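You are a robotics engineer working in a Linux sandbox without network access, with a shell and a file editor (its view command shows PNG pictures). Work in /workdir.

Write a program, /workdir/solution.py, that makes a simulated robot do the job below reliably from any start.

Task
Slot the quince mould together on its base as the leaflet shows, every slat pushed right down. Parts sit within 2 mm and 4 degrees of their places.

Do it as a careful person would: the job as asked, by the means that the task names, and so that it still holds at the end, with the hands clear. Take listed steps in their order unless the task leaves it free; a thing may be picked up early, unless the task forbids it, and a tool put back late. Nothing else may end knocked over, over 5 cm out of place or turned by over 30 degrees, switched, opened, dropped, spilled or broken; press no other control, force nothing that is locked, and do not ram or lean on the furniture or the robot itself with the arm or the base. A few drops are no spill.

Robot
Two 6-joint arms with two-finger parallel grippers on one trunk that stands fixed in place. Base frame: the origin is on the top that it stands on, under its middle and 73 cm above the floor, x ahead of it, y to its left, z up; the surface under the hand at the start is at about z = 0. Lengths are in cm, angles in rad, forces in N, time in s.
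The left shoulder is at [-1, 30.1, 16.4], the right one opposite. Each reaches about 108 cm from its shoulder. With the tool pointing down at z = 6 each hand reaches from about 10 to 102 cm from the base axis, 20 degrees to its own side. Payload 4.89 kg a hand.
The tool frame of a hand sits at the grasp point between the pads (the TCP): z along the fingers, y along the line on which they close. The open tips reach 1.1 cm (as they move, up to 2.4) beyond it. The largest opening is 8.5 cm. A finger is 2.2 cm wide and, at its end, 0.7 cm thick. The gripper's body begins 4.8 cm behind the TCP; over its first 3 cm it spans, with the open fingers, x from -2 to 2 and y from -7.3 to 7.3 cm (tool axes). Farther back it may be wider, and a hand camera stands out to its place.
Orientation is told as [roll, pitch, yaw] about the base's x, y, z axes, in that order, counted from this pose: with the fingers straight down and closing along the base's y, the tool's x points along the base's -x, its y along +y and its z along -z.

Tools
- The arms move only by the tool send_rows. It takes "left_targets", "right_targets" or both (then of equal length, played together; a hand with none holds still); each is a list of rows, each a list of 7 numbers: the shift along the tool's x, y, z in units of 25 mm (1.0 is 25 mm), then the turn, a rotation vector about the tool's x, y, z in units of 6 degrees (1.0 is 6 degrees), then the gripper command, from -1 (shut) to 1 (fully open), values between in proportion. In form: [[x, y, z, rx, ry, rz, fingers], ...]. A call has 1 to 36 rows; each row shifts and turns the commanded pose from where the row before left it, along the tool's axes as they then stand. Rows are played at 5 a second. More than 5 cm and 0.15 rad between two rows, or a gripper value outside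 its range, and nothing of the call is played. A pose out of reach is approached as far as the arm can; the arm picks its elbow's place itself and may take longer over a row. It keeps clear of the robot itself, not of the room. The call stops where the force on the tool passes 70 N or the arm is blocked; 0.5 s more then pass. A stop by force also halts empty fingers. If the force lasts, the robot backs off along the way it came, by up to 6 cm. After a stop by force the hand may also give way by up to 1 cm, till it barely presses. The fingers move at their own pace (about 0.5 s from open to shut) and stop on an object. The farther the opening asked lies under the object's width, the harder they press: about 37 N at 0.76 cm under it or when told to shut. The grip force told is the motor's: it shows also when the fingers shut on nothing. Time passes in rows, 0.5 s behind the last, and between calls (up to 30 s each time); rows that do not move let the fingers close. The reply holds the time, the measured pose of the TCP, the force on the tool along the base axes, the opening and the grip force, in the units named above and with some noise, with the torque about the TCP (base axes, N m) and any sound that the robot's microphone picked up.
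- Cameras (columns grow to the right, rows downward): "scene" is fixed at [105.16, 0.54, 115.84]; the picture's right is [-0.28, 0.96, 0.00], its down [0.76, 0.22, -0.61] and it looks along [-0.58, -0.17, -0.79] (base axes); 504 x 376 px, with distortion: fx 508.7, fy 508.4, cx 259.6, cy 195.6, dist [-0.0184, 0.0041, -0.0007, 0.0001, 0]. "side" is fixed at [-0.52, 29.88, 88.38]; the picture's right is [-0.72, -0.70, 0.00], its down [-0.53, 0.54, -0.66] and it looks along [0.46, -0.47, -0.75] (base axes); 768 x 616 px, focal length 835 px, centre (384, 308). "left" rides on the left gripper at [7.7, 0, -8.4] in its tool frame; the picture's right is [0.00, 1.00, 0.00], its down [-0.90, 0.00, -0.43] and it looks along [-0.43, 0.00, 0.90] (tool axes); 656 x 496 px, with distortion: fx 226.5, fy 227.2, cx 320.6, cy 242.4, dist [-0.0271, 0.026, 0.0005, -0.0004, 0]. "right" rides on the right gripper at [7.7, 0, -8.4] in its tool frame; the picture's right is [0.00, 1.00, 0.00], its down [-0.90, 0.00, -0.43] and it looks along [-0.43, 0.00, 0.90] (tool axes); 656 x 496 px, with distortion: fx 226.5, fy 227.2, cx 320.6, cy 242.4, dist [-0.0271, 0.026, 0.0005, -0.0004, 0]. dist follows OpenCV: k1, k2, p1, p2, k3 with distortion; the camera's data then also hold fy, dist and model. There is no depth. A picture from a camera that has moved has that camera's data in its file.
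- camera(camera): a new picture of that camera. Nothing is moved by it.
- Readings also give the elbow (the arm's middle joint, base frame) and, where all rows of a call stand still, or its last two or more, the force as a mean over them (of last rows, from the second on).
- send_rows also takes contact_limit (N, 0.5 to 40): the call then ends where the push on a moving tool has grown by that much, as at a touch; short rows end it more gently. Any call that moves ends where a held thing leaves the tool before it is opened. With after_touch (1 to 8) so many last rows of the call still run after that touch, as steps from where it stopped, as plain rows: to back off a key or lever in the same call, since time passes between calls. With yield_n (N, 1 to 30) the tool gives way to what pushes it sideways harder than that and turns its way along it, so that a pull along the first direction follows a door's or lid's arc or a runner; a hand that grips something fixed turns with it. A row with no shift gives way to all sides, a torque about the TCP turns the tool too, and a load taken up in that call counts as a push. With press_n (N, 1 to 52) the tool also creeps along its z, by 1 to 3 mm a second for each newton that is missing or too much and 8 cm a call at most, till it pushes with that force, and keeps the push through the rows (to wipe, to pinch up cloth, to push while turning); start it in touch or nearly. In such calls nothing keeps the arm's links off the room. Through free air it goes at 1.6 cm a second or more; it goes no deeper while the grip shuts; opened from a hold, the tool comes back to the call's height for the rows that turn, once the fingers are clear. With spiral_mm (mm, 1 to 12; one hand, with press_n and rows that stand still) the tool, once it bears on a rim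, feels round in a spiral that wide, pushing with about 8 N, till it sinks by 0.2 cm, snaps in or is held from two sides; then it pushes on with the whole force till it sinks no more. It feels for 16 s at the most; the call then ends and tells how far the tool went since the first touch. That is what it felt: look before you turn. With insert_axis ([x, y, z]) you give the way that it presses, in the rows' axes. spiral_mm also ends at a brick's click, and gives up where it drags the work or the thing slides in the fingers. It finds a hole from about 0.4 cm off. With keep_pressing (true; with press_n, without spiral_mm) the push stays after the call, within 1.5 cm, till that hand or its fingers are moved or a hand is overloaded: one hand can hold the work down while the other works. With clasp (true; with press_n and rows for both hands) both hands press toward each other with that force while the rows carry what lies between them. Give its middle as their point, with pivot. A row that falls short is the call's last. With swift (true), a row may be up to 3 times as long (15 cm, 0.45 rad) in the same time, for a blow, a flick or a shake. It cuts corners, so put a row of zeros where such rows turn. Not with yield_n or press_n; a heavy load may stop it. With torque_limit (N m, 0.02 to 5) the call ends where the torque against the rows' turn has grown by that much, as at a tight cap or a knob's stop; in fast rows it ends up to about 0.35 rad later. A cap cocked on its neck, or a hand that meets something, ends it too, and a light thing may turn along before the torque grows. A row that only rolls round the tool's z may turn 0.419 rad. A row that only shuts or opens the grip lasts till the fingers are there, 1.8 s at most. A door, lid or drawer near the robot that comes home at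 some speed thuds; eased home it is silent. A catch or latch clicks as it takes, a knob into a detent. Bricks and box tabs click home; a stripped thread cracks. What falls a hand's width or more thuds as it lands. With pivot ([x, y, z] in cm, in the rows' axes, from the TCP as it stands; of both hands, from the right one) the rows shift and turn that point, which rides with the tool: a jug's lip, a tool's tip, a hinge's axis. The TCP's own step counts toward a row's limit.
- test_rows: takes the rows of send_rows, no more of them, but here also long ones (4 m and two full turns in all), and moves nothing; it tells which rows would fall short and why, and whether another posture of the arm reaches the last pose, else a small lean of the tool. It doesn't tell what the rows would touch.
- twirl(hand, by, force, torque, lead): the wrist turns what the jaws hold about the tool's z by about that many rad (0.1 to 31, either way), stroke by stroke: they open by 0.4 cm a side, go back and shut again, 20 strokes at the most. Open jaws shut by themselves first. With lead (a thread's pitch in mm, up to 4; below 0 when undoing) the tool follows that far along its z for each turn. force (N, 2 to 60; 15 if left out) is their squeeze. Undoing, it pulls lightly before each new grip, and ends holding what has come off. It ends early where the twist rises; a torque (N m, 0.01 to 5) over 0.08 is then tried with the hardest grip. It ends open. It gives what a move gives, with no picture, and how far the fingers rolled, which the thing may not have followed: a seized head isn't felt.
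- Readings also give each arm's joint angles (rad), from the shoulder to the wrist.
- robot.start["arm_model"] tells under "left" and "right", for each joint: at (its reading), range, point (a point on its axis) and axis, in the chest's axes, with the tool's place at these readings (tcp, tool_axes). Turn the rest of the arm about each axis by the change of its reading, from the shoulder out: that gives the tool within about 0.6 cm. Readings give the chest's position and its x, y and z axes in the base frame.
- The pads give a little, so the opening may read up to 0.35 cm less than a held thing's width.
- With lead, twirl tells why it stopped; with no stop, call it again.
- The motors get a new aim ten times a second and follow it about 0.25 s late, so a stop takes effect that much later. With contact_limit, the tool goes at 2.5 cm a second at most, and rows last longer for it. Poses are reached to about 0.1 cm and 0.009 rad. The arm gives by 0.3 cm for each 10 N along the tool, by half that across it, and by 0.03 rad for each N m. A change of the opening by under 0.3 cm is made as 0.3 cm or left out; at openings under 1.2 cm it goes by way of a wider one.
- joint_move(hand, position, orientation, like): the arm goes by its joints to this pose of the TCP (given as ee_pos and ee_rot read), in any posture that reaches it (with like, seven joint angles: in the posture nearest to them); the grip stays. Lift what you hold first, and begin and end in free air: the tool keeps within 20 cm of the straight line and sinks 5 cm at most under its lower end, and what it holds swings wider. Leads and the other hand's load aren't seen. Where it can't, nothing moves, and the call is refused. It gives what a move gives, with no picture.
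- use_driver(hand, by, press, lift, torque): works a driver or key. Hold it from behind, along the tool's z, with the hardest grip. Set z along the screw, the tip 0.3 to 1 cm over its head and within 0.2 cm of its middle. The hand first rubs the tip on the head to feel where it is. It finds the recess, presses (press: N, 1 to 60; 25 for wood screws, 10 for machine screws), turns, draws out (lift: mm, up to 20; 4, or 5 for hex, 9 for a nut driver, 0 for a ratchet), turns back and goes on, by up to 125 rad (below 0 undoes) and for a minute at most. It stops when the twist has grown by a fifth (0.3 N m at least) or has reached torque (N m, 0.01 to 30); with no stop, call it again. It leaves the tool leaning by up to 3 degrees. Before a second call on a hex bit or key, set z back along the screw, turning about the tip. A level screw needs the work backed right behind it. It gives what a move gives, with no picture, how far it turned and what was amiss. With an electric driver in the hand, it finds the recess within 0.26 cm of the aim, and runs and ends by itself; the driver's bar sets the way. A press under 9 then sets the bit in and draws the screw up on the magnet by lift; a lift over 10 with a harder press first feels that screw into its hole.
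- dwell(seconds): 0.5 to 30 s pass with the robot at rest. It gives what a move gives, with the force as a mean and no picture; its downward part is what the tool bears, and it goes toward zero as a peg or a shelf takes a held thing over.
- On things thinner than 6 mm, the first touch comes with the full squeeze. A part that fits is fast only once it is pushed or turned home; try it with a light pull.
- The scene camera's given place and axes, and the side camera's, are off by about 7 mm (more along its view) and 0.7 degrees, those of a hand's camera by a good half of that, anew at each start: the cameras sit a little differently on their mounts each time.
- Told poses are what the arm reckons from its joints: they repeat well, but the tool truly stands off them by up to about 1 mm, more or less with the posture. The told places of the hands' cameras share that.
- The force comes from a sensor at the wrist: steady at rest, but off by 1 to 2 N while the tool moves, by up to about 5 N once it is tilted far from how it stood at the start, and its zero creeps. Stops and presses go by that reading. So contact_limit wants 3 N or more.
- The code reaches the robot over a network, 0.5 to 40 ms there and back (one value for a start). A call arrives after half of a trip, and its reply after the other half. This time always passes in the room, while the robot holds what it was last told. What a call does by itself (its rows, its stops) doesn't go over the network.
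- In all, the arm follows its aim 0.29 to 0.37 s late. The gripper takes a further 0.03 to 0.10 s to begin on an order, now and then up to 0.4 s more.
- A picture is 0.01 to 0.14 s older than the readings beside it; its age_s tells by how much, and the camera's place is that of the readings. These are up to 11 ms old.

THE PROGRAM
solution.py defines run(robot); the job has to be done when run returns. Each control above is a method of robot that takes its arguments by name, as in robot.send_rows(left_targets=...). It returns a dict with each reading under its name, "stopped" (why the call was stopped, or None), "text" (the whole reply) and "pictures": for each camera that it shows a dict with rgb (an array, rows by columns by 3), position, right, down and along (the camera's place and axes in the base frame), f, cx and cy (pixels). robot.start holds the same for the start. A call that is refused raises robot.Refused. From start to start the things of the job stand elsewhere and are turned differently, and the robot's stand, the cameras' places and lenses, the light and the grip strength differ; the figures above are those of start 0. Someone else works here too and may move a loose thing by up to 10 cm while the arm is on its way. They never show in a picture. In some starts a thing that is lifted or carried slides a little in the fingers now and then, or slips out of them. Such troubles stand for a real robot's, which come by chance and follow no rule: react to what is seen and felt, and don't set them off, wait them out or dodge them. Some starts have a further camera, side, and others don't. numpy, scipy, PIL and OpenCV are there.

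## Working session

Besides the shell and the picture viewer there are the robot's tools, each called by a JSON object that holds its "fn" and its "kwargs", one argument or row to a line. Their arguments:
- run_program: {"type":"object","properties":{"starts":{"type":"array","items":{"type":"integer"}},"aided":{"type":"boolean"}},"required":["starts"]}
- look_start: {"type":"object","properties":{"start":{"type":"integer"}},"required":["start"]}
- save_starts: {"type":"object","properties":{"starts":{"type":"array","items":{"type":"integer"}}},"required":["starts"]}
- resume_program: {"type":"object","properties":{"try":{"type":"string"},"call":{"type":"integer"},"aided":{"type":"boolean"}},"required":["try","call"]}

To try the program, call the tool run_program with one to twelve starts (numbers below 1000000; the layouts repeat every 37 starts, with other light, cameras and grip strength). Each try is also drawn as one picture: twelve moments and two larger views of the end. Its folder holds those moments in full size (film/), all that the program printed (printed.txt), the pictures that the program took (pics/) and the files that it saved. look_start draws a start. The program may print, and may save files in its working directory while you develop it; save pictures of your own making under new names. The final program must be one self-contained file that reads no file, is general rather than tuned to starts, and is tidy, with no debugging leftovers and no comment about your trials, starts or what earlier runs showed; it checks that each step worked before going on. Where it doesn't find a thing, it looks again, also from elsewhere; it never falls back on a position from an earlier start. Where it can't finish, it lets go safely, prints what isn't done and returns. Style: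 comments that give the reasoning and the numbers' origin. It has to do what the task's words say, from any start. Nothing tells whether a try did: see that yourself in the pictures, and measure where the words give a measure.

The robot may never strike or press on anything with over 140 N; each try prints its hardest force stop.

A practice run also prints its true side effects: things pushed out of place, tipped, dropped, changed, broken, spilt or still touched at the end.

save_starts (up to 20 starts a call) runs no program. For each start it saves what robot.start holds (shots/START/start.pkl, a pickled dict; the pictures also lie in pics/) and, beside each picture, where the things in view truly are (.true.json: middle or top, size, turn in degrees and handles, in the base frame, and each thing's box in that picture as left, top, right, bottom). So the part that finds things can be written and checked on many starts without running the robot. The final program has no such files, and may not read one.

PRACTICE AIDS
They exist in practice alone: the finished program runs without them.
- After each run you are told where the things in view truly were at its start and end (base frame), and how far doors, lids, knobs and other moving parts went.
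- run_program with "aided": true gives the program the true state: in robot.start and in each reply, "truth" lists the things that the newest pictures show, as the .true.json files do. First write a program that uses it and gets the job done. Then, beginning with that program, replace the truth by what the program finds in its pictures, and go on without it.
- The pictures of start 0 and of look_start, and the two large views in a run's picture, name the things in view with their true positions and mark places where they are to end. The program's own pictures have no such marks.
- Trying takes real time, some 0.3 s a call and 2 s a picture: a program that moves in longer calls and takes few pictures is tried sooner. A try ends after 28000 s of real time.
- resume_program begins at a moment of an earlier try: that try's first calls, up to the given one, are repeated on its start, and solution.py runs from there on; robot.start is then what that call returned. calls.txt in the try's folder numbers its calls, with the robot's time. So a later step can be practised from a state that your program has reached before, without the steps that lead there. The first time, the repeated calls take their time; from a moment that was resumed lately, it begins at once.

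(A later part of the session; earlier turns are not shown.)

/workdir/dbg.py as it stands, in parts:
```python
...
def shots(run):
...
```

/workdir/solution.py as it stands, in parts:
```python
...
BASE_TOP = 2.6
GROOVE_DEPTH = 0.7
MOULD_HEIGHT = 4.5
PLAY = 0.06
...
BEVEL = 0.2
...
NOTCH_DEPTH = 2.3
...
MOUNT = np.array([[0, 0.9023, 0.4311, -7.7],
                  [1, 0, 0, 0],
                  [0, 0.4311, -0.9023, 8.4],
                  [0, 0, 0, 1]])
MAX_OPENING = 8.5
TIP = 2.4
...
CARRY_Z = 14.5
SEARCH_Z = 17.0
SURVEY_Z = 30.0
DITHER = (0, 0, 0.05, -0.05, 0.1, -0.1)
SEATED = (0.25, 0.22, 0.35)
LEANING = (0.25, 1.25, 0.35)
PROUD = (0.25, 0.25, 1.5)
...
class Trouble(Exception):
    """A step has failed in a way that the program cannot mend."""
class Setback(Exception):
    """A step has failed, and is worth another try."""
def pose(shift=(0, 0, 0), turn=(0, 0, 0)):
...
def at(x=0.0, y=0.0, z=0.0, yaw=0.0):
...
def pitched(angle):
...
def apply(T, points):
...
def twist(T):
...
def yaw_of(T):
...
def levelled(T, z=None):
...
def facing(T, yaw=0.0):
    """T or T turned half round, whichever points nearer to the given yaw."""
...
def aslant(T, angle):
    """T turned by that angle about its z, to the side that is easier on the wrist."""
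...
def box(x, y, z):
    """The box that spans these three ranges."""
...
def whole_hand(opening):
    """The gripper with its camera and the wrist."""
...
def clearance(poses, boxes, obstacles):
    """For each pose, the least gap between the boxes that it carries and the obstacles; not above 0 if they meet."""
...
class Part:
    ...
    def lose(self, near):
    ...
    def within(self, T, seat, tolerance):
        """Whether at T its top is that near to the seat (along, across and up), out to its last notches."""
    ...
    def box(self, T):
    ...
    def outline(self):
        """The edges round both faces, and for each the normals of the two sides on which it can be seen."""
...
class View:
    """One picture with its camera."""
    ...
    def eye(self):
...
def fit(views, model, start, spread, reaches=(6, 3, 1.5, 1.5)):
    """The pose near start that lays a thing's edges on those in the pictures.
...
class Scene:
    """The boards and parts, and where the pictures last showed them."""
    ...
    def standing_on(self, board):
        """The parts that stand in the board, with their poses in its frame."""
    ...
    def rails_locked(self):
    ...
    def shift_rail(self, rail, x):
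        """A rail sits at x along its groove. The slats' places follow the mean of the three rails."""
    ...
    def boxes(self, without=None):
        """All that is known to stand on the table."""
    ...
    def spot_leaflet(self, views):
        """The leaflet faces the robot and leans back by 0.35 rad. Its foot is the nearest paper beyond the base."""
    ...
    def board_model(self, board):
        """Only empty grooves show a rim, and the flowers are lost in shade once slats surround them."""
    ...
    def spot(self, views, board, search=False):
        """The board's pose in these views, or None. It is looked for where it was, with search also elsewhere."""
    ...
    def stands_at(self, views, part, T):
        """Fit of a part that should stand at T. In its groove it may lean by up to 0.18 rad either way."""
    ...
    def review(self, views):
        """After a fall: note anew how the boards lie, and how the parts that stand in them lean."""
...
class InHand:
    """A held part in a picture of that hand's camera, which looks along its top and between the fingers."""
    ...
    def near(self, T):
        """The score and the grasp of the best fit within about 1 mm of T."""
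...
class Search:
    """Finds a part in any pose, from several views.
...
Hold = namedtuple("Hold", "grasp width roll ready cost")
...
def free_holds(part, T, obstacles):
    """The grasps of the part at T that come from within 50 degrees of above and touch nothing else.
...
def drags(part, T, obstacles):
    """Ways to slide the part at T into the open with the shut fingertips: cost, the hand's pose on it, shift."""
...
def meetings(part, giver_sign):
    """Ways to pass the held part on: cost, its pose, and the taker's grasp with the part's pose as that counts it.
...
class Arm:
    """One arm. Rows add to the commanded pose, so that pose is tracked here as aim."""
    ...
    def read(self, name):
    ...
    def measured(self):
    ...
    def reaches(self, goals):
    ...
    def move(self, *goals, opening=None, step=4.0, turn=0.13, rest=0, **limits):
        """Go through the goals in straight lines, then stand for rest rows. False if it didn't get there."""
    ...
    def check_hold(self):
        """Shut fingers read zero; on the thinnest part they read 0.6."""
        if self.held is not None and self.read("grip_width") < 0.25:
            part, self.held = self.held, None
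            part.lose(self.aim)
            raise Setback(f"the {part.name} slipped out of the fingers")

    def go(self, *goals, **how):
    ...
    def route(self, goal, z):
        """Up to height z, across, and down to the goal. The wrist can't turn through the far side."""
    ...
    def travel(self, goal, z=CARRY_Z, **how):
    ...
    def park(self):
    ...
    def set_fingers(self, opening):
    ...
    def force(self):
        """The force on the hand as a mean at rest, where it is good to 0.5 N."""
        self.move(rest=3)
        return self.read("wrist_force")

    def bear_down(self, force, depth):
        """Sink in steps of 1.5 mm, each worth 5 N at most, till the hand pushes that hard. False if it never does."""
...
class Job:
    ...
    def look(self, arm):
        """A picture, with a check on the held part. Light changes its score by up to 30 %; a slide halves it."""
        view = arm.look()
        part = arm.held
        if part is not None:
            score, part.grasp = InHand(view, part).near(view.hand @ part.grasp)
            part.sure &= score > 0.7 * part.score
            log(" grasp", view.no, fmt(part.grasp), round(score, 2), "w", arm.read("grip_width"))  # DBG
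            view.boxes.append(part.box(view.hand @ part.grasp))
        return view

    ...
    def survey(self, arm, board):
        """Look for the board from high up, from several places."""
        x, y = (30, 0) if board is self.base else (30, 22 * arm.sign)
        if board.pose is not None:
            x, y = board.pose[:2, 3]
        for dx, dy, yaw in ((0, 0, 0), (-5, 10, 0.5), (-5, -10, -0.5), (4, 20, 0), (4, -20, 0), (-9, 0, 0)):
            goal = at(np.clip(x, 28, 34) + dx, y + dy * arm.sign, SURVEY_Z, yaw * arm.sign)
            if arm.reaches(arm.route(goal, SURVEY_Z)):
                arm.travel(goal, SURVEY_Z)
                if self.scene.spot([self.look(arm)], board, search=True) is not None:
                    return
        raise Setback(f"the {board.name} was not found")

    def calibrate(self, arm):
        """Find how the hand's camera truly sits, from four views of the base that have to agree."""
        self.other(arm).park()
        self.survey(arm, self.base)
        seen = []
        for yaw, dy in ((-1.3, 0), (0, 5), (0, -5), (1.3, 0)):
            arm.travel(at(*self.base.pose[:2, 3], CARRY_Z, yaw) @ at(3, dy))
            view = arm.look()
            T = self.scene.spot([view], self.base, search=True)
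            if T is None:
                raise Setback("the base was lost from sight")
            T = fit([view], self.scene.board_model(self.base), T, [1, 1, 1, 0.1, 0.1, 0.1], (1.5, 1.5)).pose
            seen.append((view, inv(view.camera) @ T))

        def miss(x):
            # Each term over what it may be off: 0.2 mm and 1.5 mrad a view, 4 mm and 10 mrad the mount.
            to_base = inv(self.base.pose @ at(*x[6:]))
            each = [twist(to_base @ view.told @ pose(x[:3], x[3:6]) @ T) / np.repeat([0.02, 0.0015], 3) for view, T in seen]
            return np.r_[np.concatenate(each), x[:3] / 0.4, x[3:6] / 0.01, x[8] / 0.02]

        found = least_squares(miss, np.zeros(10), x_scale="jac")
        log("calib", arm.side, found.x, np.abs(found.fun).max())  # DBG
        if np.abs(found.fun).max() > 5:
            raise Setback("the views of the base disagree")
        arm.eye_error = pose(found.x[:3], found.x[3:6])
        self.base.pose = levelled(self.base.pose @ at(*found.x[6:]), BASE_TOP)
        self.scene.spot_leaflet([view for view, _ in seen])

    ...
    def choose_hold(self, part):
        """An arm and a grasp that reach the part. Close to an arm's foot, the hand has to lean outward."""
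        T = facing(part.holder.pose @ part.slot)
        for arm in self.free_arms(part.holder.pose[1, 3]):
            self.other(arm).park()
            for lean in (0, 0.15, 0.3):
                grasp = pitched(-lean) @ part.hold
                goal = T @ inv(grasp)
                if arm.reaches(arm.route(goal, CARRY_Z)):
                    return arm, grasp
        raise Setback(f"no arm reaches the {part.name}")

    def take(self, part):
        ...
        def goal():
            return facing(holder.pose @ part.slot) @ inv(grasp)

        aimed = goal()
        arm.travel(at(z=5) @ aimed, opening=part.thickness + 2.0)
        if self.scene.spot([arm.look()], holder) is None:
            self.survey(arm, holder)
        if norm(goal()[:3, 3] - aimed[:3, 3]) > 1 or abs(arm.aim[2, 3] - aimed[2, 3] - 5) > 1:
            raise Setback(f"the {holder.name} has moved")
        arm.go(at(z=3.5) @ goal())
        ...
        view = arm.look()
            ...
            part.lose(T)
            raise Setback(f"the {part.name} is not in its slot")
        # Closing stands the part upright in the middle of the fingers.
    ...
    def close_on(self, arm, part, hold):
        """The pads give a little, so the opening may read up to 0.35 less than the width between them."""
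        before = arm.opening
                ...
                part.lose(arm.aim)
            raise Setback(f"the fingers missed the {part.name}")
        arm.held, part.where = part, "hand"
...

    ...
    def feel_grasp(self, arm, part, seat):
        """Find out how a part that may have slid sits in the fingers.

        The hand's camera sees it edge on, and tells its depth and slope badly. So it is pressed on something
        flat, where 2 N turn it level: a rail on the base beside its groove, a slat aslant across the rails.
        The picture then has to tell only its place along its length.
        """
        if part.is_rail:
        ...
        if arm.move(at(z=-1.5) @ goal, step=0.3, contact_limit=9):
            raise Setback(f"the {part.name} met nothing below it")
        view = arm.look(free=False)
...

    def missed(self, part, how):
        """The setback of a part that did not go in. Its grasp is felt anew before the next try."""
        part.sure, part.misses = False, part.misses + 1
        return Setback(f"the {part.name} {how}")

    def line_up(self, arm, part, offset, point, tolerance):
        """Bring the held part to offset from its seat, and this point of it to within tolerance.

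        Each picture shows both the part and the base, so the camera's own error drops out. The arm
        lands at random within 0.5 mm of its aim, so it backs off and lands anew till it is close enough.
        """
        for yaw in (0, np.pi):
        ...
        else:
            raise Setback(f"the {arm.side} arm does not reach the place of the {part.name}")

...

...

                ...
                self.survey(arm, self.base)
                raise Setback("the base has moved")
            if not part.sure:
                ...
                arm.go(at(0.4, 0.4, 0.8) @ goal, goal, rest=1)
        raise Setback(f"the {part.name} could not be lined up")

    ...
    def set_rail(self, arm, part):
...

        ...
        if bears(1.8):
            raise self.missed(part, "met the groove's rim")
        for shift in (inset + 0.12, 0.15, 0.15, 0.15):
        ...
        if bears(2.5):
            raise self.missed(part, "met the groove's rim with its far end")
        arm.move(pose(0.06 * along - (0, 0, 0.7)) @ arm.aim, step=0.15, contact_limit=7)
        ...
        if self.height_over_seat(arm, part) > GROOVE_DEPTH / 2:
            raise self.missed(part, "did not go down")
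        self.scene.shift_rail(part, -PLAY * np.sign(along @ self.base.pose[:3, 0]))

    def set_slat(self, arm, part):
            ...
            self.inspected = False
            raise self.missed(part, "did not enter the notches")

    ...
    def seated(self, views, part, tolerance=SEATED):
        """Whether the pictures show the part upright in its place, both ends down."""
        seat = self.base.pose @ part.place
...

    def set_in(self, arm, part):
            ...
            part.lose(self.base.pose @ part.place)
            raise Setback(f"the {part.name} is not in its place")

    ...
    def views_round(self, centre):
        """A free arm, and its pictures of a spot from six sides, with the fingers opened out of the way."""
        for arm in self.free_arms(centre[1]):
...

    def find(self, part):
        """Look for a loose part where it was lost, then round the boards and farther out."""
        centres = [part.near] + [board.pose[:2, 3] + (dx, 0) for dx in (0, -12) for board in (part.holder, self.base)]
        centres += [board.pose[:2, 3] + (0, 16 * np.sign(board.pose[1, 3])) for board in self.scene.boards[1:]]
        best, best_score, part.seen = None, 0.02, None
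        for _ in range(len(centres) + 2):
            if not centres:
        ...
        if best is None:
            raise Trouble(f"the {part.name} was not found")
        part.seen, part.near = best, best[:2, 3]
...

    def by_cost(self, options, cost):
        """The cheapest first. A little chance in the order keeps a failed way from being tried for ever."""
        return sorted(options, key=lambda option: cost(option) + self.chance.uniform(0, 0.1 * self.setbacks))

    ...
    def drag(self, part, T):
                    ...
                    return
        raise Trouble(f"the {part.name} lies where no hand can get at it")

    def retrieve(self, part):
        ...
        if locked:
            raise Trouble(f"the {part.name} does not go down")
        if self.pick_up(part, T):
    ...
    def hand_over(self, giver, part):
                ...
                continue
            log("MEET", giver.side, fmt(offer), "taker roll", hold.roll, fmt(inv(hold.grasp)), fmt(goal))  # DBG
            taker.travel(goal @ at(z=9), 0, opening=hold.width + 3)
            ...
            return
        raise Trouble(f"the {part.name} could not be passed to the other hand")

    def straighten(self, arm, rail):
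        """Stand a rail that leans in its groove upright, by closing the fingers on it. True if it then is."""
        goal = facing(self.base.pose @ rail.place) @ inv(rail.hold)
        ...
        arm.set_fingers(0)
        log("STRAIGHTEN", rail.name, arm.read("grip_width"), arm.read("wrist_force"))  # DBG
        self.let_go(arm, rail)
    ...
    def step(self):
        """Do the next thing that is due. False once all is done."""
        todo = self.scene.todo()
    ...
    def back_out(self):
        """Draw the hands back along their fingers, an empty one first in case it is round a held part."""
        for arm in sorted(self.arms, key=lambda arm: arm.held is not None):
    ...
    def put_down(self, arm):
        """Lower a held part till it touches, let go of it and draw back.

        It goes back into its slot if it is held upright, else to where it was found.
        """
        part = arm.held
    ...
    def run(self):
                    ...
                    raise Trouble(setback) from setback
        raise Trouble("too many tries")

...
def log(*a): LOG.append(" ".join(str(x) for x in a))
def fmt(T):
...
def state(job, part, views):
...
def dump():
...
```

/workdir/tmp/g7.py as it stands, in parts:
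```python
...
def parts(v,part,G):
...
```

```bash
cd /workdir && cat > src/e_task.py <<'E'


# ------------------------------------------------------------------ the job
class Job:
    """The steps of the job. Only one arm is over the boards at a time, but for when a part changes hands."""

    def __init__(self, robot):
        self.left, self.right = self.arms = Arm(robot, "left"), Arm(robot, "right")
        self.scene = Scene()
        self.base = self.scene.base
        self.inspected = True  # nothing has happened to the mould since it was last looked over
        self.setbacks = 0
        self.chance = np.random.default_rng(0)

    def other(self, arm):
        return self.right if arm is self.left else self.left

    def free_arms(self, y):
        """The arms that hold nothing, the one on this side first. The base lies near y = -10."""
        return [arm for arm in self.arms[::1 if y > -10 else -1] if arm.held is None]

    def obstacles(self, without=None):
        table = box((-50, 150), (-100, 100), (-10, 0))
        return self.scene.boxes(without) + [table, self.left.foot, self.right.foot]

    def look(self, arm):
        """A picture, with a check on the held part. Light changes its score by up to 30 %; a slide halves it."""
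        view = arm.look()
        part = arm.held
        if part is not None:
            score, part.grasp = InHand(view, part).near(view.hand @ part.grasp)
            part.sure &= score > 0.7 * part.score
            log(" grasp", view.no, fmt(part.grasp), round(score, 2), "w", arm.read("grip_width"))  # DBG
            view.boxes.append(part.box(view.hand @ part.grasp))
        return view

    # -------------------------------------------------------------- finding the boards
    def survey(self, arm, board):
        """Look for the board from high up, from several places.

        The search begins where the board was last seen, or else before the robot for the base and on the
        arm's own side for a holder. The hand stays between the arms' feet and the leaflet.
        """
        x, y = (30, 0) if board is self.base else (30, 22 * arm.sign)
        if board.pose is not None:
            x, y = board.pose[:2, 3]
        for dx, dy, yaw in ((0, 0, 0), (-5, 10, 0.5), (-5, -10, -0.5), (4, 20, 0), (4, -20, 0), (-9, 0, 0)):
            goal = at(np.clip(x, 28, 34) + dx, y + dy * arm.sign, SURVEY_Z, yaw * arm.sign)
            if arm.reaches(arm.route(goal, SURVEY_Z)):
                arm.travel(goal, SURVEY_Z)
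                if self.scene.spot([self.look(arm)], board, search=True) is not None:
                    return
        raise Setback(f"the {board.name} was not found")

    def calibrate(self, arm):
        """Find how the hand's camera truly sits, from four views of the base that have to agree.

        The camera's error turns with the hand and the base does not, so the views are turned widely.
        """
        self.other(arm).park()
        self.survey(arm, self.base)
        seen = []
        for yaw, dy in ((-1.3, 0), (0, 5), (0, -5), (1.3, 0)):
            arm.travel(at(*self.base.pose[:2, 3], CARRY_Z, yaw) @ at(3, dy))
            view = arm.look()
            T = self.scene.spot([view], self.base, search=True)
            if T is None:
                raise Setback("the base was lost from sight")
            T = fit([view], self.scene.board_model(self.base), T, [1, 1, 1, 0.1, 0.1, 0.1], (1.5, 1.5)).pose
            seen.append((view, inv(view.camera) @ T))

        def miss(x):
            # x is the camera's error (six numbers), then the base's shift and turn. Each term is taken over what
            # it may be off: 0.2 mm and 1.5 mrad for a view, 4 mm and 10 mrad for the mount, 0.2 mm for the height.
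            to_base, error = inv(self.base.pose @ at(*x[6:])), pose(x[:3], x[3:6])
            each = [twist(to_base @ view.told @ error @ T) / np.repeat([0.02, 0.0015], 3) for view, T in seen]
            return np.r_[np.concatenate(each), x[:3] / 0.4, x[3:6] / 0.01, x[8] / 0.02]

        found = least_squares(miss, np.zeros(10), x_scale="jac")
        log("calib", arm.side, found.x, np.abs(found.fun).max())  # DBG
        if np.abs(found.fun).max() > 5:
            raise Setback("the views of the base disagree")
        arm.eye_error = pose(found.x[:3], found.x[3:6])
        self.base.pose = levelled(self.base.pose @ at(*found.x[6:]), BASE_TOP)
        self.scene.spot_leaflet([view for view, _ in seen])

    # -------------------------------------------------------------- taking a part from its holder
    def choose_hold(self, part):
        """An arm and a grasp that reach the part. Close to an arm's foot, the hand has to lean outward."""
        T = facing(part.holder.pose @ part.slot)
        for arm in self.free_arms(part.holder.pose[1, 3]):
            self.other(arm).park()
            for lean in (0, 0.15, 0.3):
                grasp = pitched(-lean) @ part.hold
                if arm.reaches(arm.route(T @ inv(grasp), CARRY_Z)):
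                    return arm, grasp
        raise Setback(f"no arm reaches the {part.name}")

    def take(self, part):
        """Take a part from its slot, with a look just before going down and another before closing."""
        holder = part.holder
        arm, grasp = self.choose_hold(part)

        def slot():
            return facing(holder.pose @ part.slot)

        # From 5 up the tips are clear of all parts. Opened by 2, the fingers go between the neighbours.
        above = at(z=5) @ slot() @ inv(grasp)
        arm.travel(above, opening=part.thickness + 2)
        if self.scene.spot([arm.look()], holder) is None:
            self.survey(arm, holder)
            raise Setback(f"the {holder.name} has moved")
        goal = slot() @ inv(grasp)
        if norm(goal[:2, 3] - above[:2, 3]) > 1:
            raise Setback(f"the {holder.name} has moved")
        arm.go(at(z=3.5) @ goal)
        arm.go(goal, step=0.25, contact_limit=6)

        view = arm.look()
        self.scene.spot([view], holder)
        found = self.scene.stands_at([view], part, slot())
        log(" part", view.no, fmt(inv(slot()) @ found.pose), round(found.share, 2), found.count)  # DBG
        if found.share < 0.3:
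            part.lose(slot())
            raise Setback(f"the {part.name} is not in its slot")
        # Closing stands the part upright in the middle of the fingers.
        grasp = inv(view.hand) @ slot()
        grasp[1, 3] = 0
        self.close_on(arm, part, Hold(grasp, part.thickness, 0, True, 0))
        view = arm.look(free=False)
        part.score, part.grasp = InHand(view, part).near(view.hand @ grasp)
        log(" grasp", view.no, fmt(part.grasp), round(part.score, 2), "w", arm.read("grip_width"))  # DBG
        part.sure = True
        arm.go(at(z=1.6) @ arm.aim, step=0.4)  # slowly out of the slot, which is 1.0 deep

    def close_on(self, arm, part, hold):
        """The pads give a little, so the opening may read up to 0.35 less than the width between them."""
        before = arm.opening
        if not -0.35 < arm.set_fingers(0) - hold.width < 0.25:
            log("  missed", arm.read("grip_width"), hold.width)  # DBG
            arm.set_fingers(before)
            if part.where != "hand":
                part.lose(arm.aim)
            raise Setback(f"the fingers missed the {part.name}")
        arm.held, part.where = part, "hand"
        part.grasp, part.width, part.ready = hold.grasp, hold.width, hold.ready
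        part.sure, part.misses = False, 0

    # -------------------------------------------------------------- setting a part in
    def feel_grasp(self, arm, part, seat):
        """Find out how a part that may have slid sits in the fingers.

        The hand's camera sees it edge on, and tells its depth and slope badly. So it is pressed on something
        flat, where 2 N turn it level: a rail on the base between its groove and the flowers, a slat aslant
        across the rails, where it meets no notch. The picture then has to tell only its place along its length.
        """
        if part.is_rail:
            flat = seat @ at(0, 1.3, GROOVE_DEPTH)
        else:
            flat = aslant(at(*self.base.pose[:2, 3], seat[2, 3] + part.height, yaw_of(seat)), 0.5)
        goal = flat @ inv(part.grasp)
        arm.travel(at(z=4) @ goal)
        if arm.move(at(z=-1.5) @ goal, step=0.3, contact_limit=9):
            raise Setback(f"the {part.name} met nothing below it")
        view = arm.look(free=False)
        hand = InHand(view, part)  # DBG
        level = levelled(view.hand @ part.grasp, flat[2, 3])
        log("FEEL", part.name, view.no, "was", fmt(part.grasp), "level", fmt(inv(view.hand) @ level), arm.read("wrist_force"))  # DBG
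        part.score, part.grasp = InHand(view, part).along(level)
        hand.along(level); log("  felt", fmt(part.grasp), round(part.score, 2), [(float(round(G[0, 3], 2)), float(round(s, 2))) for s, G in hand.all])  # DBG
        part.sure = True

    @staticmethod
    def missed(part, how):
        """The setback of a part that did not go in. Its grasp is felt anew before the next try."""
        part.sure, part.misses = False, part.misses + 1
        return Setback(f"the {part.name} {how}")

    def line_up(self, arm, part, offset, point, tolerance):
        """Bring the held part to offset from its seat, and this point of it to within tolerance.

        Each picture shows both the part and the base, so the camera's own error drops out. The arm
        lands at random within 0.5 mm of its aim, so it backs off and lands anew till it is close enough.
        """
        for yaw in (0, np.pi):
            first = facing(self.base.pose @ part.place, yaw)
            if arm.reaches(arm.route(first @ inv(part.grasp), CARRY_Z)):
                break
        else:
            raise Setback(f"the {arm.side} arm does not reach the place of the {part.name}")

        def seat():
            return facing(self.base.pose @ part.place, yaw_of(first))

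        def approach(goal):
            arm.travel(at(z=max(3, CARRY_Z - goal[2, 3])) @ goal)

        approach(seat() @ offset @ inv(part.grasp))
        for _ in range(14):
            view = self.look(arm)
            seen = self.scene.spot([view], self.base)
            if seen is None:
                self.survey(arm, self.base)
                raise Setback("the base has moved")
            if not part.sure:
                self.feel_grasp(arm, part, seat())
                approach(seat() @ offset @ inv(part.grasp))
                continue
            # The base's height is taken as seen, since the arm's own may be off by 1 mm.
            target = at(z=np.clip(seen[2, 3] - BASE_TOP, -0.1, 0.1)) @ seat() @ offset
            goal = target @ inv(part.grasp)
            error = apply(inv(target) @ view.hand @ part.grasp, point) - point
            turn = twist(inv(goal) @ view.hand)[3:]
            log(" err", error, turn)  # DBG
            if np.abs(turn).max() < 0.007:  # The wrist does no better, so it is left as it is.
                if (np.abs(error) < tolerance).all():
                    return
                goal[:3, :3] = arm.aim[:3, :3]
                goal[:3, 3] = view.hand[:3, 3] - target[:3, :3] @ error
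            if norm(error[:2]) > 1.5:
                approach(goal)
            else:
                arm.go(at(0.4, 0.4, 0.8) @ goal, goal, rest=1)
        raise Setback(f"the {part.name} could not be lined up")

    @staticmethod
    def height_over_seat(arm, part):
        return (arm.measured() @ part.grasp)[2, 3] - BASE_TOP - MOULD_HEIGHT

    def set_rail(self, arm, part):
        """Put a rail into its groove, which has 1.2 mm of play and no lead-in.

        So the rail's near corner goes in first and slides to the groove's end. The rest follows like a blade
        of scissors, guided by the groove's sides. The slope holds the far end 1.0 higher than that corner.
        """
        slope, inset = 0.045, 0.3
        corner = pose((-part.length / 2, 0, -part.height))
        hover = corner @ pose((inset, DITHER[part.misses], GROOVE_DEPTH + 0.4), (0, -slope, 0)) @ inv(corner)
        self.line_up(arm, part, hover, corner[:3, 3], (0.1, 0.025, 0.1))
        free = arm.force()
        along = (arm.aim @ part.grasp)[:3, 0] * (1, 1, 0)

        def load():
            found = arm.force() - free
            log("  load", found, round(found @ along, 1))  # DBG
            return found

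        # The corner goes 0.4 deep. A rail's end gives 1 mm for each 1.4 N, so one that lies on the rim shows well.
        arm.go(at(z=-0.8) @ arm.aim, step=0.2)
        if load()[2] > 1.8:
            raise self.missed(part, "met the groove's rim")
        for shift in (inset + 2 * PLAY, 0.15, 0.15, 0.15):
            arm.go(pose(-shift * along) @ arm.aim, step=0.2)
            if load() @ along > 1.2:
                break
        pivot = part.grasp @ corner
        arm.go(at(z=-0.05) @ arm.aim @ pivot @ pitched(slope) @ inv(pivot), step=0.12)
        if load()[2] > 2.5:
            raise self.missed(part, "met the groove's rim with its far end")
        arm.move(pose(PLAY * along - (0, 0, GROOVE_DEPTH)) @ arm.aim, step=0.15, contact_limit=7)
        log("  down", round(self.height_over_seat(arm, part), 2))  # DBG
        if self.height_over_seat(arm, part) > GROOVE_DEPTH / 2:
            raise self.missed(part, "did not go down")
        # Easing off by PLAY only takes the push out of the arm, so the rail stays at the groove's near end.
        self.scene.shift_rail(part, -PLAY * np.sign(along @ self.base.pose[:3, 0]))

    def set_slat(self, arm, part):
        """Lower a slat from 0.9 over the rails. The notches' bevels take up 2 mm.

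        Once past the bevels it may bind, as it is held off its middle. It is pushed home after it is let go.
        """
        self.line_up(arm, part, at(z=part.height + 0.9), np.array([0, 0, -part.height]), (0.08, 0.06, 0.2))
        arm.move(at(z=-part.height - 1.3) @ arm.aim, step=0.3, contact_limit=9)
        log("  down", round(self.height_over_seat(arm, part), 2))  # DBG
        if self.height_over_seat(arm, part) > MOULD_HEIGHT - NOTCH_DEPTH - BEVEL / 2:
            self.inspected = False
            raise self.missed(part, "did not enter the notches")

    @staticmethod
    def let_go(arm, part):
        """Leave a part in the mould. The fingers open no more than its cells allow."""
        arm.held, part.where, part.lean = None, "base", np.eye(4)
        arm.set_fingers(part.thickness + 1.2)
        arm.go(at(z=BASE_TOP + MOULD_HEIGHT + TIP + 2.5 - arm.aim[2, 3]) @ arm.aim, step=1.5, rest=1)

    def push_home(self, arm, part):
        """Press a part's middle with the shut fingertips, harder if need be. True if it is then flush.

        The tips are set aslant, so that both bear on the part and the seam between them does not lie along it.
        """
        top = aslant(facing(self.base.pose @ part.place, yaw_of(arm.aim)), np.pi / 4) @ at(z=TIP)
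        arm.travel(at(z=2.5) @ top, 0, opening=0)
        for force in (12, 30):
            # The arm gives 1 cm for 33 N. When stopped it eases off, so a flush part reads about 0.1 proud.
            arm.move(at(z=-0.2 - force / 33) @ top, step=0.1, contact_limit=force)
            proud = arm.measured()[2, 3] - top[2, 3]
            log("  pushed", force, round(proud, 2), arm.read("wrist_force"))  # DBG
            if proud < 0.2:
                break
        arm.go(at(z=2.5) @ top, step=1.5, rest=1)
        return -0.15 < proud < 0.25

    def seated(self, views, part, tolerance=SEATED):
        """Whether the pictures show the part upright in its place, both ends down."""
        seat = self.base.pose @ part.place
        found = self.scene.stands_at(views, part, seat)
        log("SEATED?", part.name, [v.no for v in views], np.abs(apply(inv(seat) @ found.pose, [0, 0, 0])), round(found.share, 2), found.count)  # DBG
        return found.share > 0.4 and part.within(found.pose, seat, tolerance)

    def set_in(self, arm, part):
        """Put the held part in its place, and check it there: a rail by sight, a slat by touch."""
        self.other(arm).park()
        (self.set_rail if part.is_rail else self.set_slat)(arm, part)
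        self.let_go(arm, part)
        view = arm.look()
        self.scene.spot([view], self.base)
        if not (self.seated([view], part) if part.is_rail else self.push_home(arm, part)):
            part.lose(self.base.pose @ part.place)
            raise Setback(f"the {part.name} is not in its place")

    # -------------------------------------------------------------- after a fall
    def views_round(self, centre):
        """A free arm, and its pictures of a spot from six sides, with the fingers opened out of the way."""
        for arm in self.free_arms(centre[1]):
            self.other(arm).park()
            views = []
            for dx, dy, yaw in ((-7, -10, 0), (6, -5, 1.4), (-3, -3, 0.7), (-3, 3, -0.7), (6, 5, -1.4), (-7, 10, 0)):
                for back in (0, 5, -5):
                    goal = at(centre[0] + dx - back, centre[1] + dy, SEARCH_Z, yaw) @ at(-MOUNT[0, 3])
                    free = clearance(goal[None], whole_hand(MAX_OPENING), self.obstacles())[0] > 1
                    if free and arm.reaches(arm.route(goal, SEARCH_Z)):
                        arm.travel(goal, SEARCH_Z, opening=MAX_OPENING)
                        views.append(arm.look())
                        break
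            if len(views) >= 4:
                return arm, views
        return None, []

    def find(self, part):
        """Look for a loose part where it was lost, then round the boards and farther out.

        A part in plain sight scores about 0.1, and stray edges score up to 0.04. A dark part that is half
        hidden scores no better than these, so such a pose is taken only if no place has a better one.
        """
        scene = self.scene
        centres = [part.near] + [b.pose[:2, 3] + (dx, 0) for dx in (0, -12) for b in (part.holder, self.base)]
        centres += [scene.rail_holder.pose[:2, 3] + (0, 16), scene.slat_holder.pose[:2, 3] - (0, 16)]
        best, best_score, part.seen = None, 0.02, None
        for _ in range(len(centres) + 2):
            if not centres:
                break
            centre = centres.pop(0)
            _, views = self.views_round(centre)
            if not views:
                continue
            state(self, part, views)  # DBG
            scene.review(views)
            homes = self.base.pose @ part.place, part.holder.pose @ part.slot
            T, score = Search(scene, views, part).best([home @ at(z=z) for home in homes for z in (0, 0.5)])
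            log("FOUND", part.name, [v.no for v in views], fmt(T @ at(z=-part.height / 2)), round(score, 3))  # DBG
            if score > best_score:
                best, best_score = T, score
                if norm(T[:2, 3] - centre) > 11:  # Outside the ring of views it is seen too roughly to grasp.
                    centres.insert(0, T[:2, 3])
                    continue
            if best_score > 0.045:
                break
        if best is None:
            raise Trouble(f"the {part.name} was not found")
        part.seen, part.near = best, best[:2, 3]
        return best

    def by_cost(self, options, cost):
        """The cheapest first. A little chance in the order keeps a failed way from being tried for ever."""
        return sorted(options, key=lambda option: cost(option) + self.chance.uniform(0, 0.1 * self.setbacks))

    def pick_up(self, part, T):
        """Take the part as it lies at T. False if there is no room for the fingers."""
        def cost(option):
            # A hand on the part's edges reaches the meeting unturned if the top edge points to the other arm.
            arm, hold, Q, _ = option
            hand = Q @ inv(hold.grasp)
            return hold.cost + 0.7 * (hold.roll == arm.sign) + 0.15 * abs(yaw_of(hand)) - 0.005 * arm.sign * hand[1, 3]

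        arms = self.free_arms(0)
        options = [(arm, *way) for way in free_holds(part, T, self.obstacles(without=part)) for arm in arms
                   if way[0].ready or len(arms) == 2]
        for arm, hold, Q, opening in self.by_cost(options, cost)[:20]:
            self.other(arm).park()
            goal = Q @ inv(hold.grasp)
            if arm.reaches(arm.route(goal @ at(z=4), SEARCH_Z) + [goal]):
                log("PICK", arm.side, "roll", hold.roll, fmt(inv(hold.grasp)), "at", fmt(goal), opening, round(cost((arm, hold, Q, 0)), 2))  # DBG
                arm.travel(goal @ at(z=4), SEARCH_Z, opening=opening)
                arm.look()
                arm.go(goal @ at(z=3), goal, step=0.2, contact_limit=6)
                self.close_on(arm, part, hold)
                arm.go(goal @ at(z=3), step=0.4)
                return True
        return False

    def drag(self, part, T):
        """Slide the part clear of its neighbours. The pads grip wood better than wood does, so 4 N will do."""
        for _, hand, shift in self.by_cost(drags(part, T, self.obstacles(without=part)), lambda way: way[0])[:10]:
            for arm in self.free_arms(hand[1, 3]):
                self.other(arm).park()
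                if arm.reaches(arm.route(hand, SEARCH_Z) + [pose(shift) @ hand]):
                    log("DRAG", arm.side, fmt(hand), shift)  # DBG
                    arm.travel(at(z=2) @ hand, SEARCH_Z, opening=0)
                    arm.look()
                    arm.move(at(z=0.4) @ hand, step=0.2, contact_limit=4)
                    if arm.bear_down(4, 2.5):
                        arm.move(pose(shift) @ arm.aim, step=0.4, contact_limit=12)
                    arm.go(at(z=5) @ arm.aim, step=1)
                    part.lose(pose(shift) @ T)
                    return
        raise Trouble(f"the {part.name} lies where no hand can get at it")

    def retrieve(self, part):
        """Find a loose part, and leave it, push it home, pick it up or make room for that, as it lies."""
        T, seat = self.find(part), self.base.pose @ part.place
        if part.within(T, seat, SEATED):
            part.where = "base"
            return
        if part is not self.scene.todo()[0] and part.within(T, part.holder.pose @ part.slot, LEANING):
            part.where = "holder"
            return
        self.inspected = False
        locked = part.is_rail and self.scene.rails_locked()
        if locked or (not part.is_rail and part.within(T, seat, PROUD)):
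            arm = self.free_arms(T[1, 3])[0]
            self.other(arm).park()
            if self.push_home(arm, part):
                part.where = "base"
                return
        if locked:
            raise Trouble(f"the {part.name} does not go down")
        if self.pick_up(part, T):
            return
        busy = [arm for arm in self.arms if arm.held is not None]
        if busy:  # It takes both hands to turn a part upright.
            self.put_down(busy[0])
            self.pick_up(part, T)
        else:
            self.drag(part, T)

    def hand_over(self, giver, part):
        """Pass the part to the other hand, which takes it a quarter turn nearer to upright."""
        taker = self.other(giver)
        taker.park()
        for _, T, hold, Q in self.by_cost(meetings(part, giver.sign), lambda way: way[0])[:20]:
            # The part is turned only once it is high above the base, clear of the leaflet.
            offer, goal = T @ inv(part.grasp), Q @ inv(hold.grasp)
            above = pose(offer[:3, 3] - giver.aim[:3, 3]) @ giver.aim
            way = giver.route(above, SEARCH_Z) + [offer]
            if not giver.reaches(way):
                continue
            giver.go(*way, rest=1)
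            if not taker.reaches(taker.route(goal @ at(z=9), 0) + [goal]):
                continue
            log("MEET", giver.side, fmt(offer), "taker roll", hold.roll, fmt(inv(hold.grasp)), fmt(goal))  # DBG
            taker.travel(goal @ at(z=9), 0, opening=hold.width + 3)
            giver.look()
            giver.go(offer)
            taker.look()
            taker.go(goal, step=0.3, contact_limit=6)
            self.close_on(taker, part, hold)
            giver.held = None
            giver.set_fingers(giver.read("grip_width") + 2)
            giver.go(giver.aim @ at(z=9), step=1.5)
            giver.park()
            return
        raise Trouble(f"the {part.name} could not be passed to the other hand")

    def straighten(self, arm, rail):
        """Stand a rail that leans in its groove upright, by closing the fingers on it. True if it then is."""
        goal = facing(self.base.pose @ rail.place) @ inv(rail.hold)
        arm.travel(at(z=5) @ goal, opening=rail.thickness + 3)
        arm.look()
        arm.go(at(z=3.5) @ goal)
        arm.go(goal, step=0.25, contact_limit=6)
        arm.set_fingers(0)
        log("STRAIGHTEN", rail.name, arm.read("grip_width"), arm.read("wrist_force"))  # DBG
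        self.let_go(arm, rail)
        return self.seated([arm.look()], rail)

    def inspect(self):
        """Look the mould over: at the end, and after anything that may have knocked a rail aslant."""
        placed = [part for part, _ in self.scene.standing_on(self.base)]
        if placed:
            arm, views = self.views_round(self.base.pose[:2, 3])
            if not views or self.scene.spot(views, self.base, search=True) is None:
                raise Setback("the base was lost from sight")
            for part in [part for part in placed if not self.seated(views, part)]:
                leans = part.is_rail and not self.scene.rails_locked() and self.seated(views, part, LEANING)
                if not (leans and self.straighten(arm, part)):
                    part.lose(self.base.pose @ part.place)
        self.inspected = True

    def put_down(self, arm):
        """Lower a held part till it touches, let go of it and draw back.

        It goes back into its slot if it is held upright, else to where it was found.
        """
        part = arm.held
        self.other(arm).park()
        if part is not None:
            if part.ready:
                goal = facing(part.holder.pose @ part.slot) @ inv(part.grasp)
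            else:
                goal = facing(levelled(part.seen, TIP)) @ at(-part.grasp[0, 3])
            arm.travel(at(z=SEARCH_Z - goal[2, 3]) @ goal)
            arm.look()
            arm.move(at(z=-0.2) @ goal, step=0.3, contact_limit=5)
            arm.held = None
            part.lose(arm.aim)
            part.seen = arm.aim @ part.grasp
            arm.set_fingers(part.width + 1.5)
            arm.move(arm.aim @ at(z=6), step=1)
        arm.park()

    # -------------------------------------------------------------- the whole job
    def step(self):
        """Do the next thing that is due. False once all is done."""
        for arm, holder in ((self.right, self.scene.slat_holder), (self.left, self.scene.rail_holder)):
            if arm.eye_error is None:
                self.calibrate(arm)
            if holder.pose is None:
                self.survey(arm, holder)
        todo = self.scene.todo()
        loose = [part for part in todo if part.where == "loose"]
        holding = {arm.held: arm for arm in self.arms if arm.held is not None}
        # The leaflet leaves the order of the rails free; a slat waits till all before it are in.
        due = [part for part in todo if part in holding and (part is todo[0] or part.is_rail)]
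        if any(not part.ready for part in holding):
            part, arm = holding.popitem()
            self.hand_over(arm, part)
        elif loose and len(holding) < 2:
            self.retrieve(loose[-1])  # The last to have been handled lies on top.
        elif not self.inspected and len(holding) < 2:
            self.inspect()
        elif not todo:
            for arm in self.arms:
                arm.park()
            return False
        elif due and due[0].misses < len(DITHER):
            self.set_in(holding[due[0]], due[0])
            self.inspected &= len(todo) > 1
        elif due or len(holding) == 2:  # to take it anew, or to free a hand
            self.put_down(holding[(due or list(holding))[0]])
        else:
            self.take(todo[0])
        return True

    def back_out(self):
        """Draw the hands back along their fingers, an empty one first in case it is round a held part."""
        for arm in sorted(self.arms, key=lambda arm: arm.held is not None):
            if not arm.parked:
                with suppress(Setback):
                    arm.move(arm.aim @ at(z=6), step=1)

    def run(self):
        """The job takes 16 steps if all goes well, and a fall adds about five."""
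        for arm in self.arms:
            with suppress(Setback):  # A hand may start over the leaflet, so it leaves well above that.
                arm.travel(arm.rest, SURVEY_Z + 8, opening=0)
        for _ in range(80):
            try:
                if not self.step():
                    return
            except Setback as setback:
                log("SETBACK", repr(setback))  # DBG
                self.setbacks += 1
                self.back_out()
                if self.setbacks > 20:
                    raise
        raise Trouble("too many tries")


def run(robot):
    job = Job(robot)
    try:
        job.run()
    except (Trouble, Setback, robot.Refused) as trouble:
        for arm in job.arms:
            with suppress(Setback, robot.Refused):
                job.put_down(arm)
        missing = ", ".join(part.name for part in job.scene.todo())
        print(f"Not done: {trouble}.", f"Not in place: {missing}." if missing else "The mould is unchecked.")
    finally:  # DBG
        dump()  # DBG
E
python3 build.py final && awk 'length>120' solution.py; wc -l solution.py; python3 -m pyflakes solution.py 2>&1 | head; grep -n "log(\|DBG\|\.no\b\|fmt(" solution.py; python3 build.py
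# offline equivalence of old and new vision code
cat > tmp/eq.py <<'E'
import sys,glob,types,pickle,numpy as np,cv2
def load(d):
    s=''.join(open(f).read() for f in sorted(glob.glob(d+'/[a-z]_*.py'))); m=types.ModuleType('m'); exec(compile(s,d,'exec'),m.__dict__); return m
out=[]
for d in ('/workdir/tmp/src_v5','/workdir/src'):
    D=load(d); run='/workdir/runs/032_start55'; S=[]
    for side,p,E,w,t in pickle.load(open(run+'/shots.pkl','rb')):
        p=dict(p); p['rgb']=cv2.imdecode(p.pop('png'),1); v=D.View(p,E,w); v.no=0; S.append(v)
    st=pickle.load(open(run+'/states.pkl','rb'))[1]; sc=D.Scene()
    for b,T in zip(sc.boards,st['boards']): b.pose=T
    for p,w in zip(sc.parts,st['where']): p.where=w
    views=S[st['shot']:st['shot']+st['n']]; sc.review(views); part=sc.parts[st['part']]
    T,s=D.Search(sc,views,part).best([part.holder.pose@part.slot])
    fh=D.free_holds(part,T,sc.boxes(without=part))
    o=np.r_[T.ravel(),s,len(fh),sum(h.cost for h,_,_ in fh),np.concatenate([q.outline()[1].sum((0,1))+len(q.outline()[0]) for q in sc.parts]),np.abs(part.outline()[1]).sum(0).ravel(),D.Scene().spot([S[0]],D.Scene().base,search=True) is None]
    s2=D.Scene(); o=np.r_[o,s2.spot([S[0]],s2.base,search=True).ravel()]
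    out.append(o)
print(np.abs(out[0]-out[1]).max(), out[1][16:19])
E
python3 tmp/eq.py
```

```text
1678 solution.py
python3.13: No module named pyflakes
451:        ratio = np.log(smooth[..., 0] / smooth[..., 1])
0.0 [  0.115  63.    139.513]
```

```bash
cd /workdir && cat > tmp/chk.py <<'E'
"""count of things per run: python3 tmp/chk.py RUN"""
import sys,glob,re
for d in sorted(glob.glob(f'/workdir/runs/{sys.argv[1]}*'),key=lambda d:int(d.split('start')[-1])):
    import os; print(d.split('/')[-1], sorted(os.listdir(d))); break
E
python3 tmp/chk.py 032
```

```text
032_start49 ['calls.txt', 'film', 'film.png', 'log.txt', 'pics', 'printed.txt', 'shots.pkl', 'solution.py', 'states.pkl']
```

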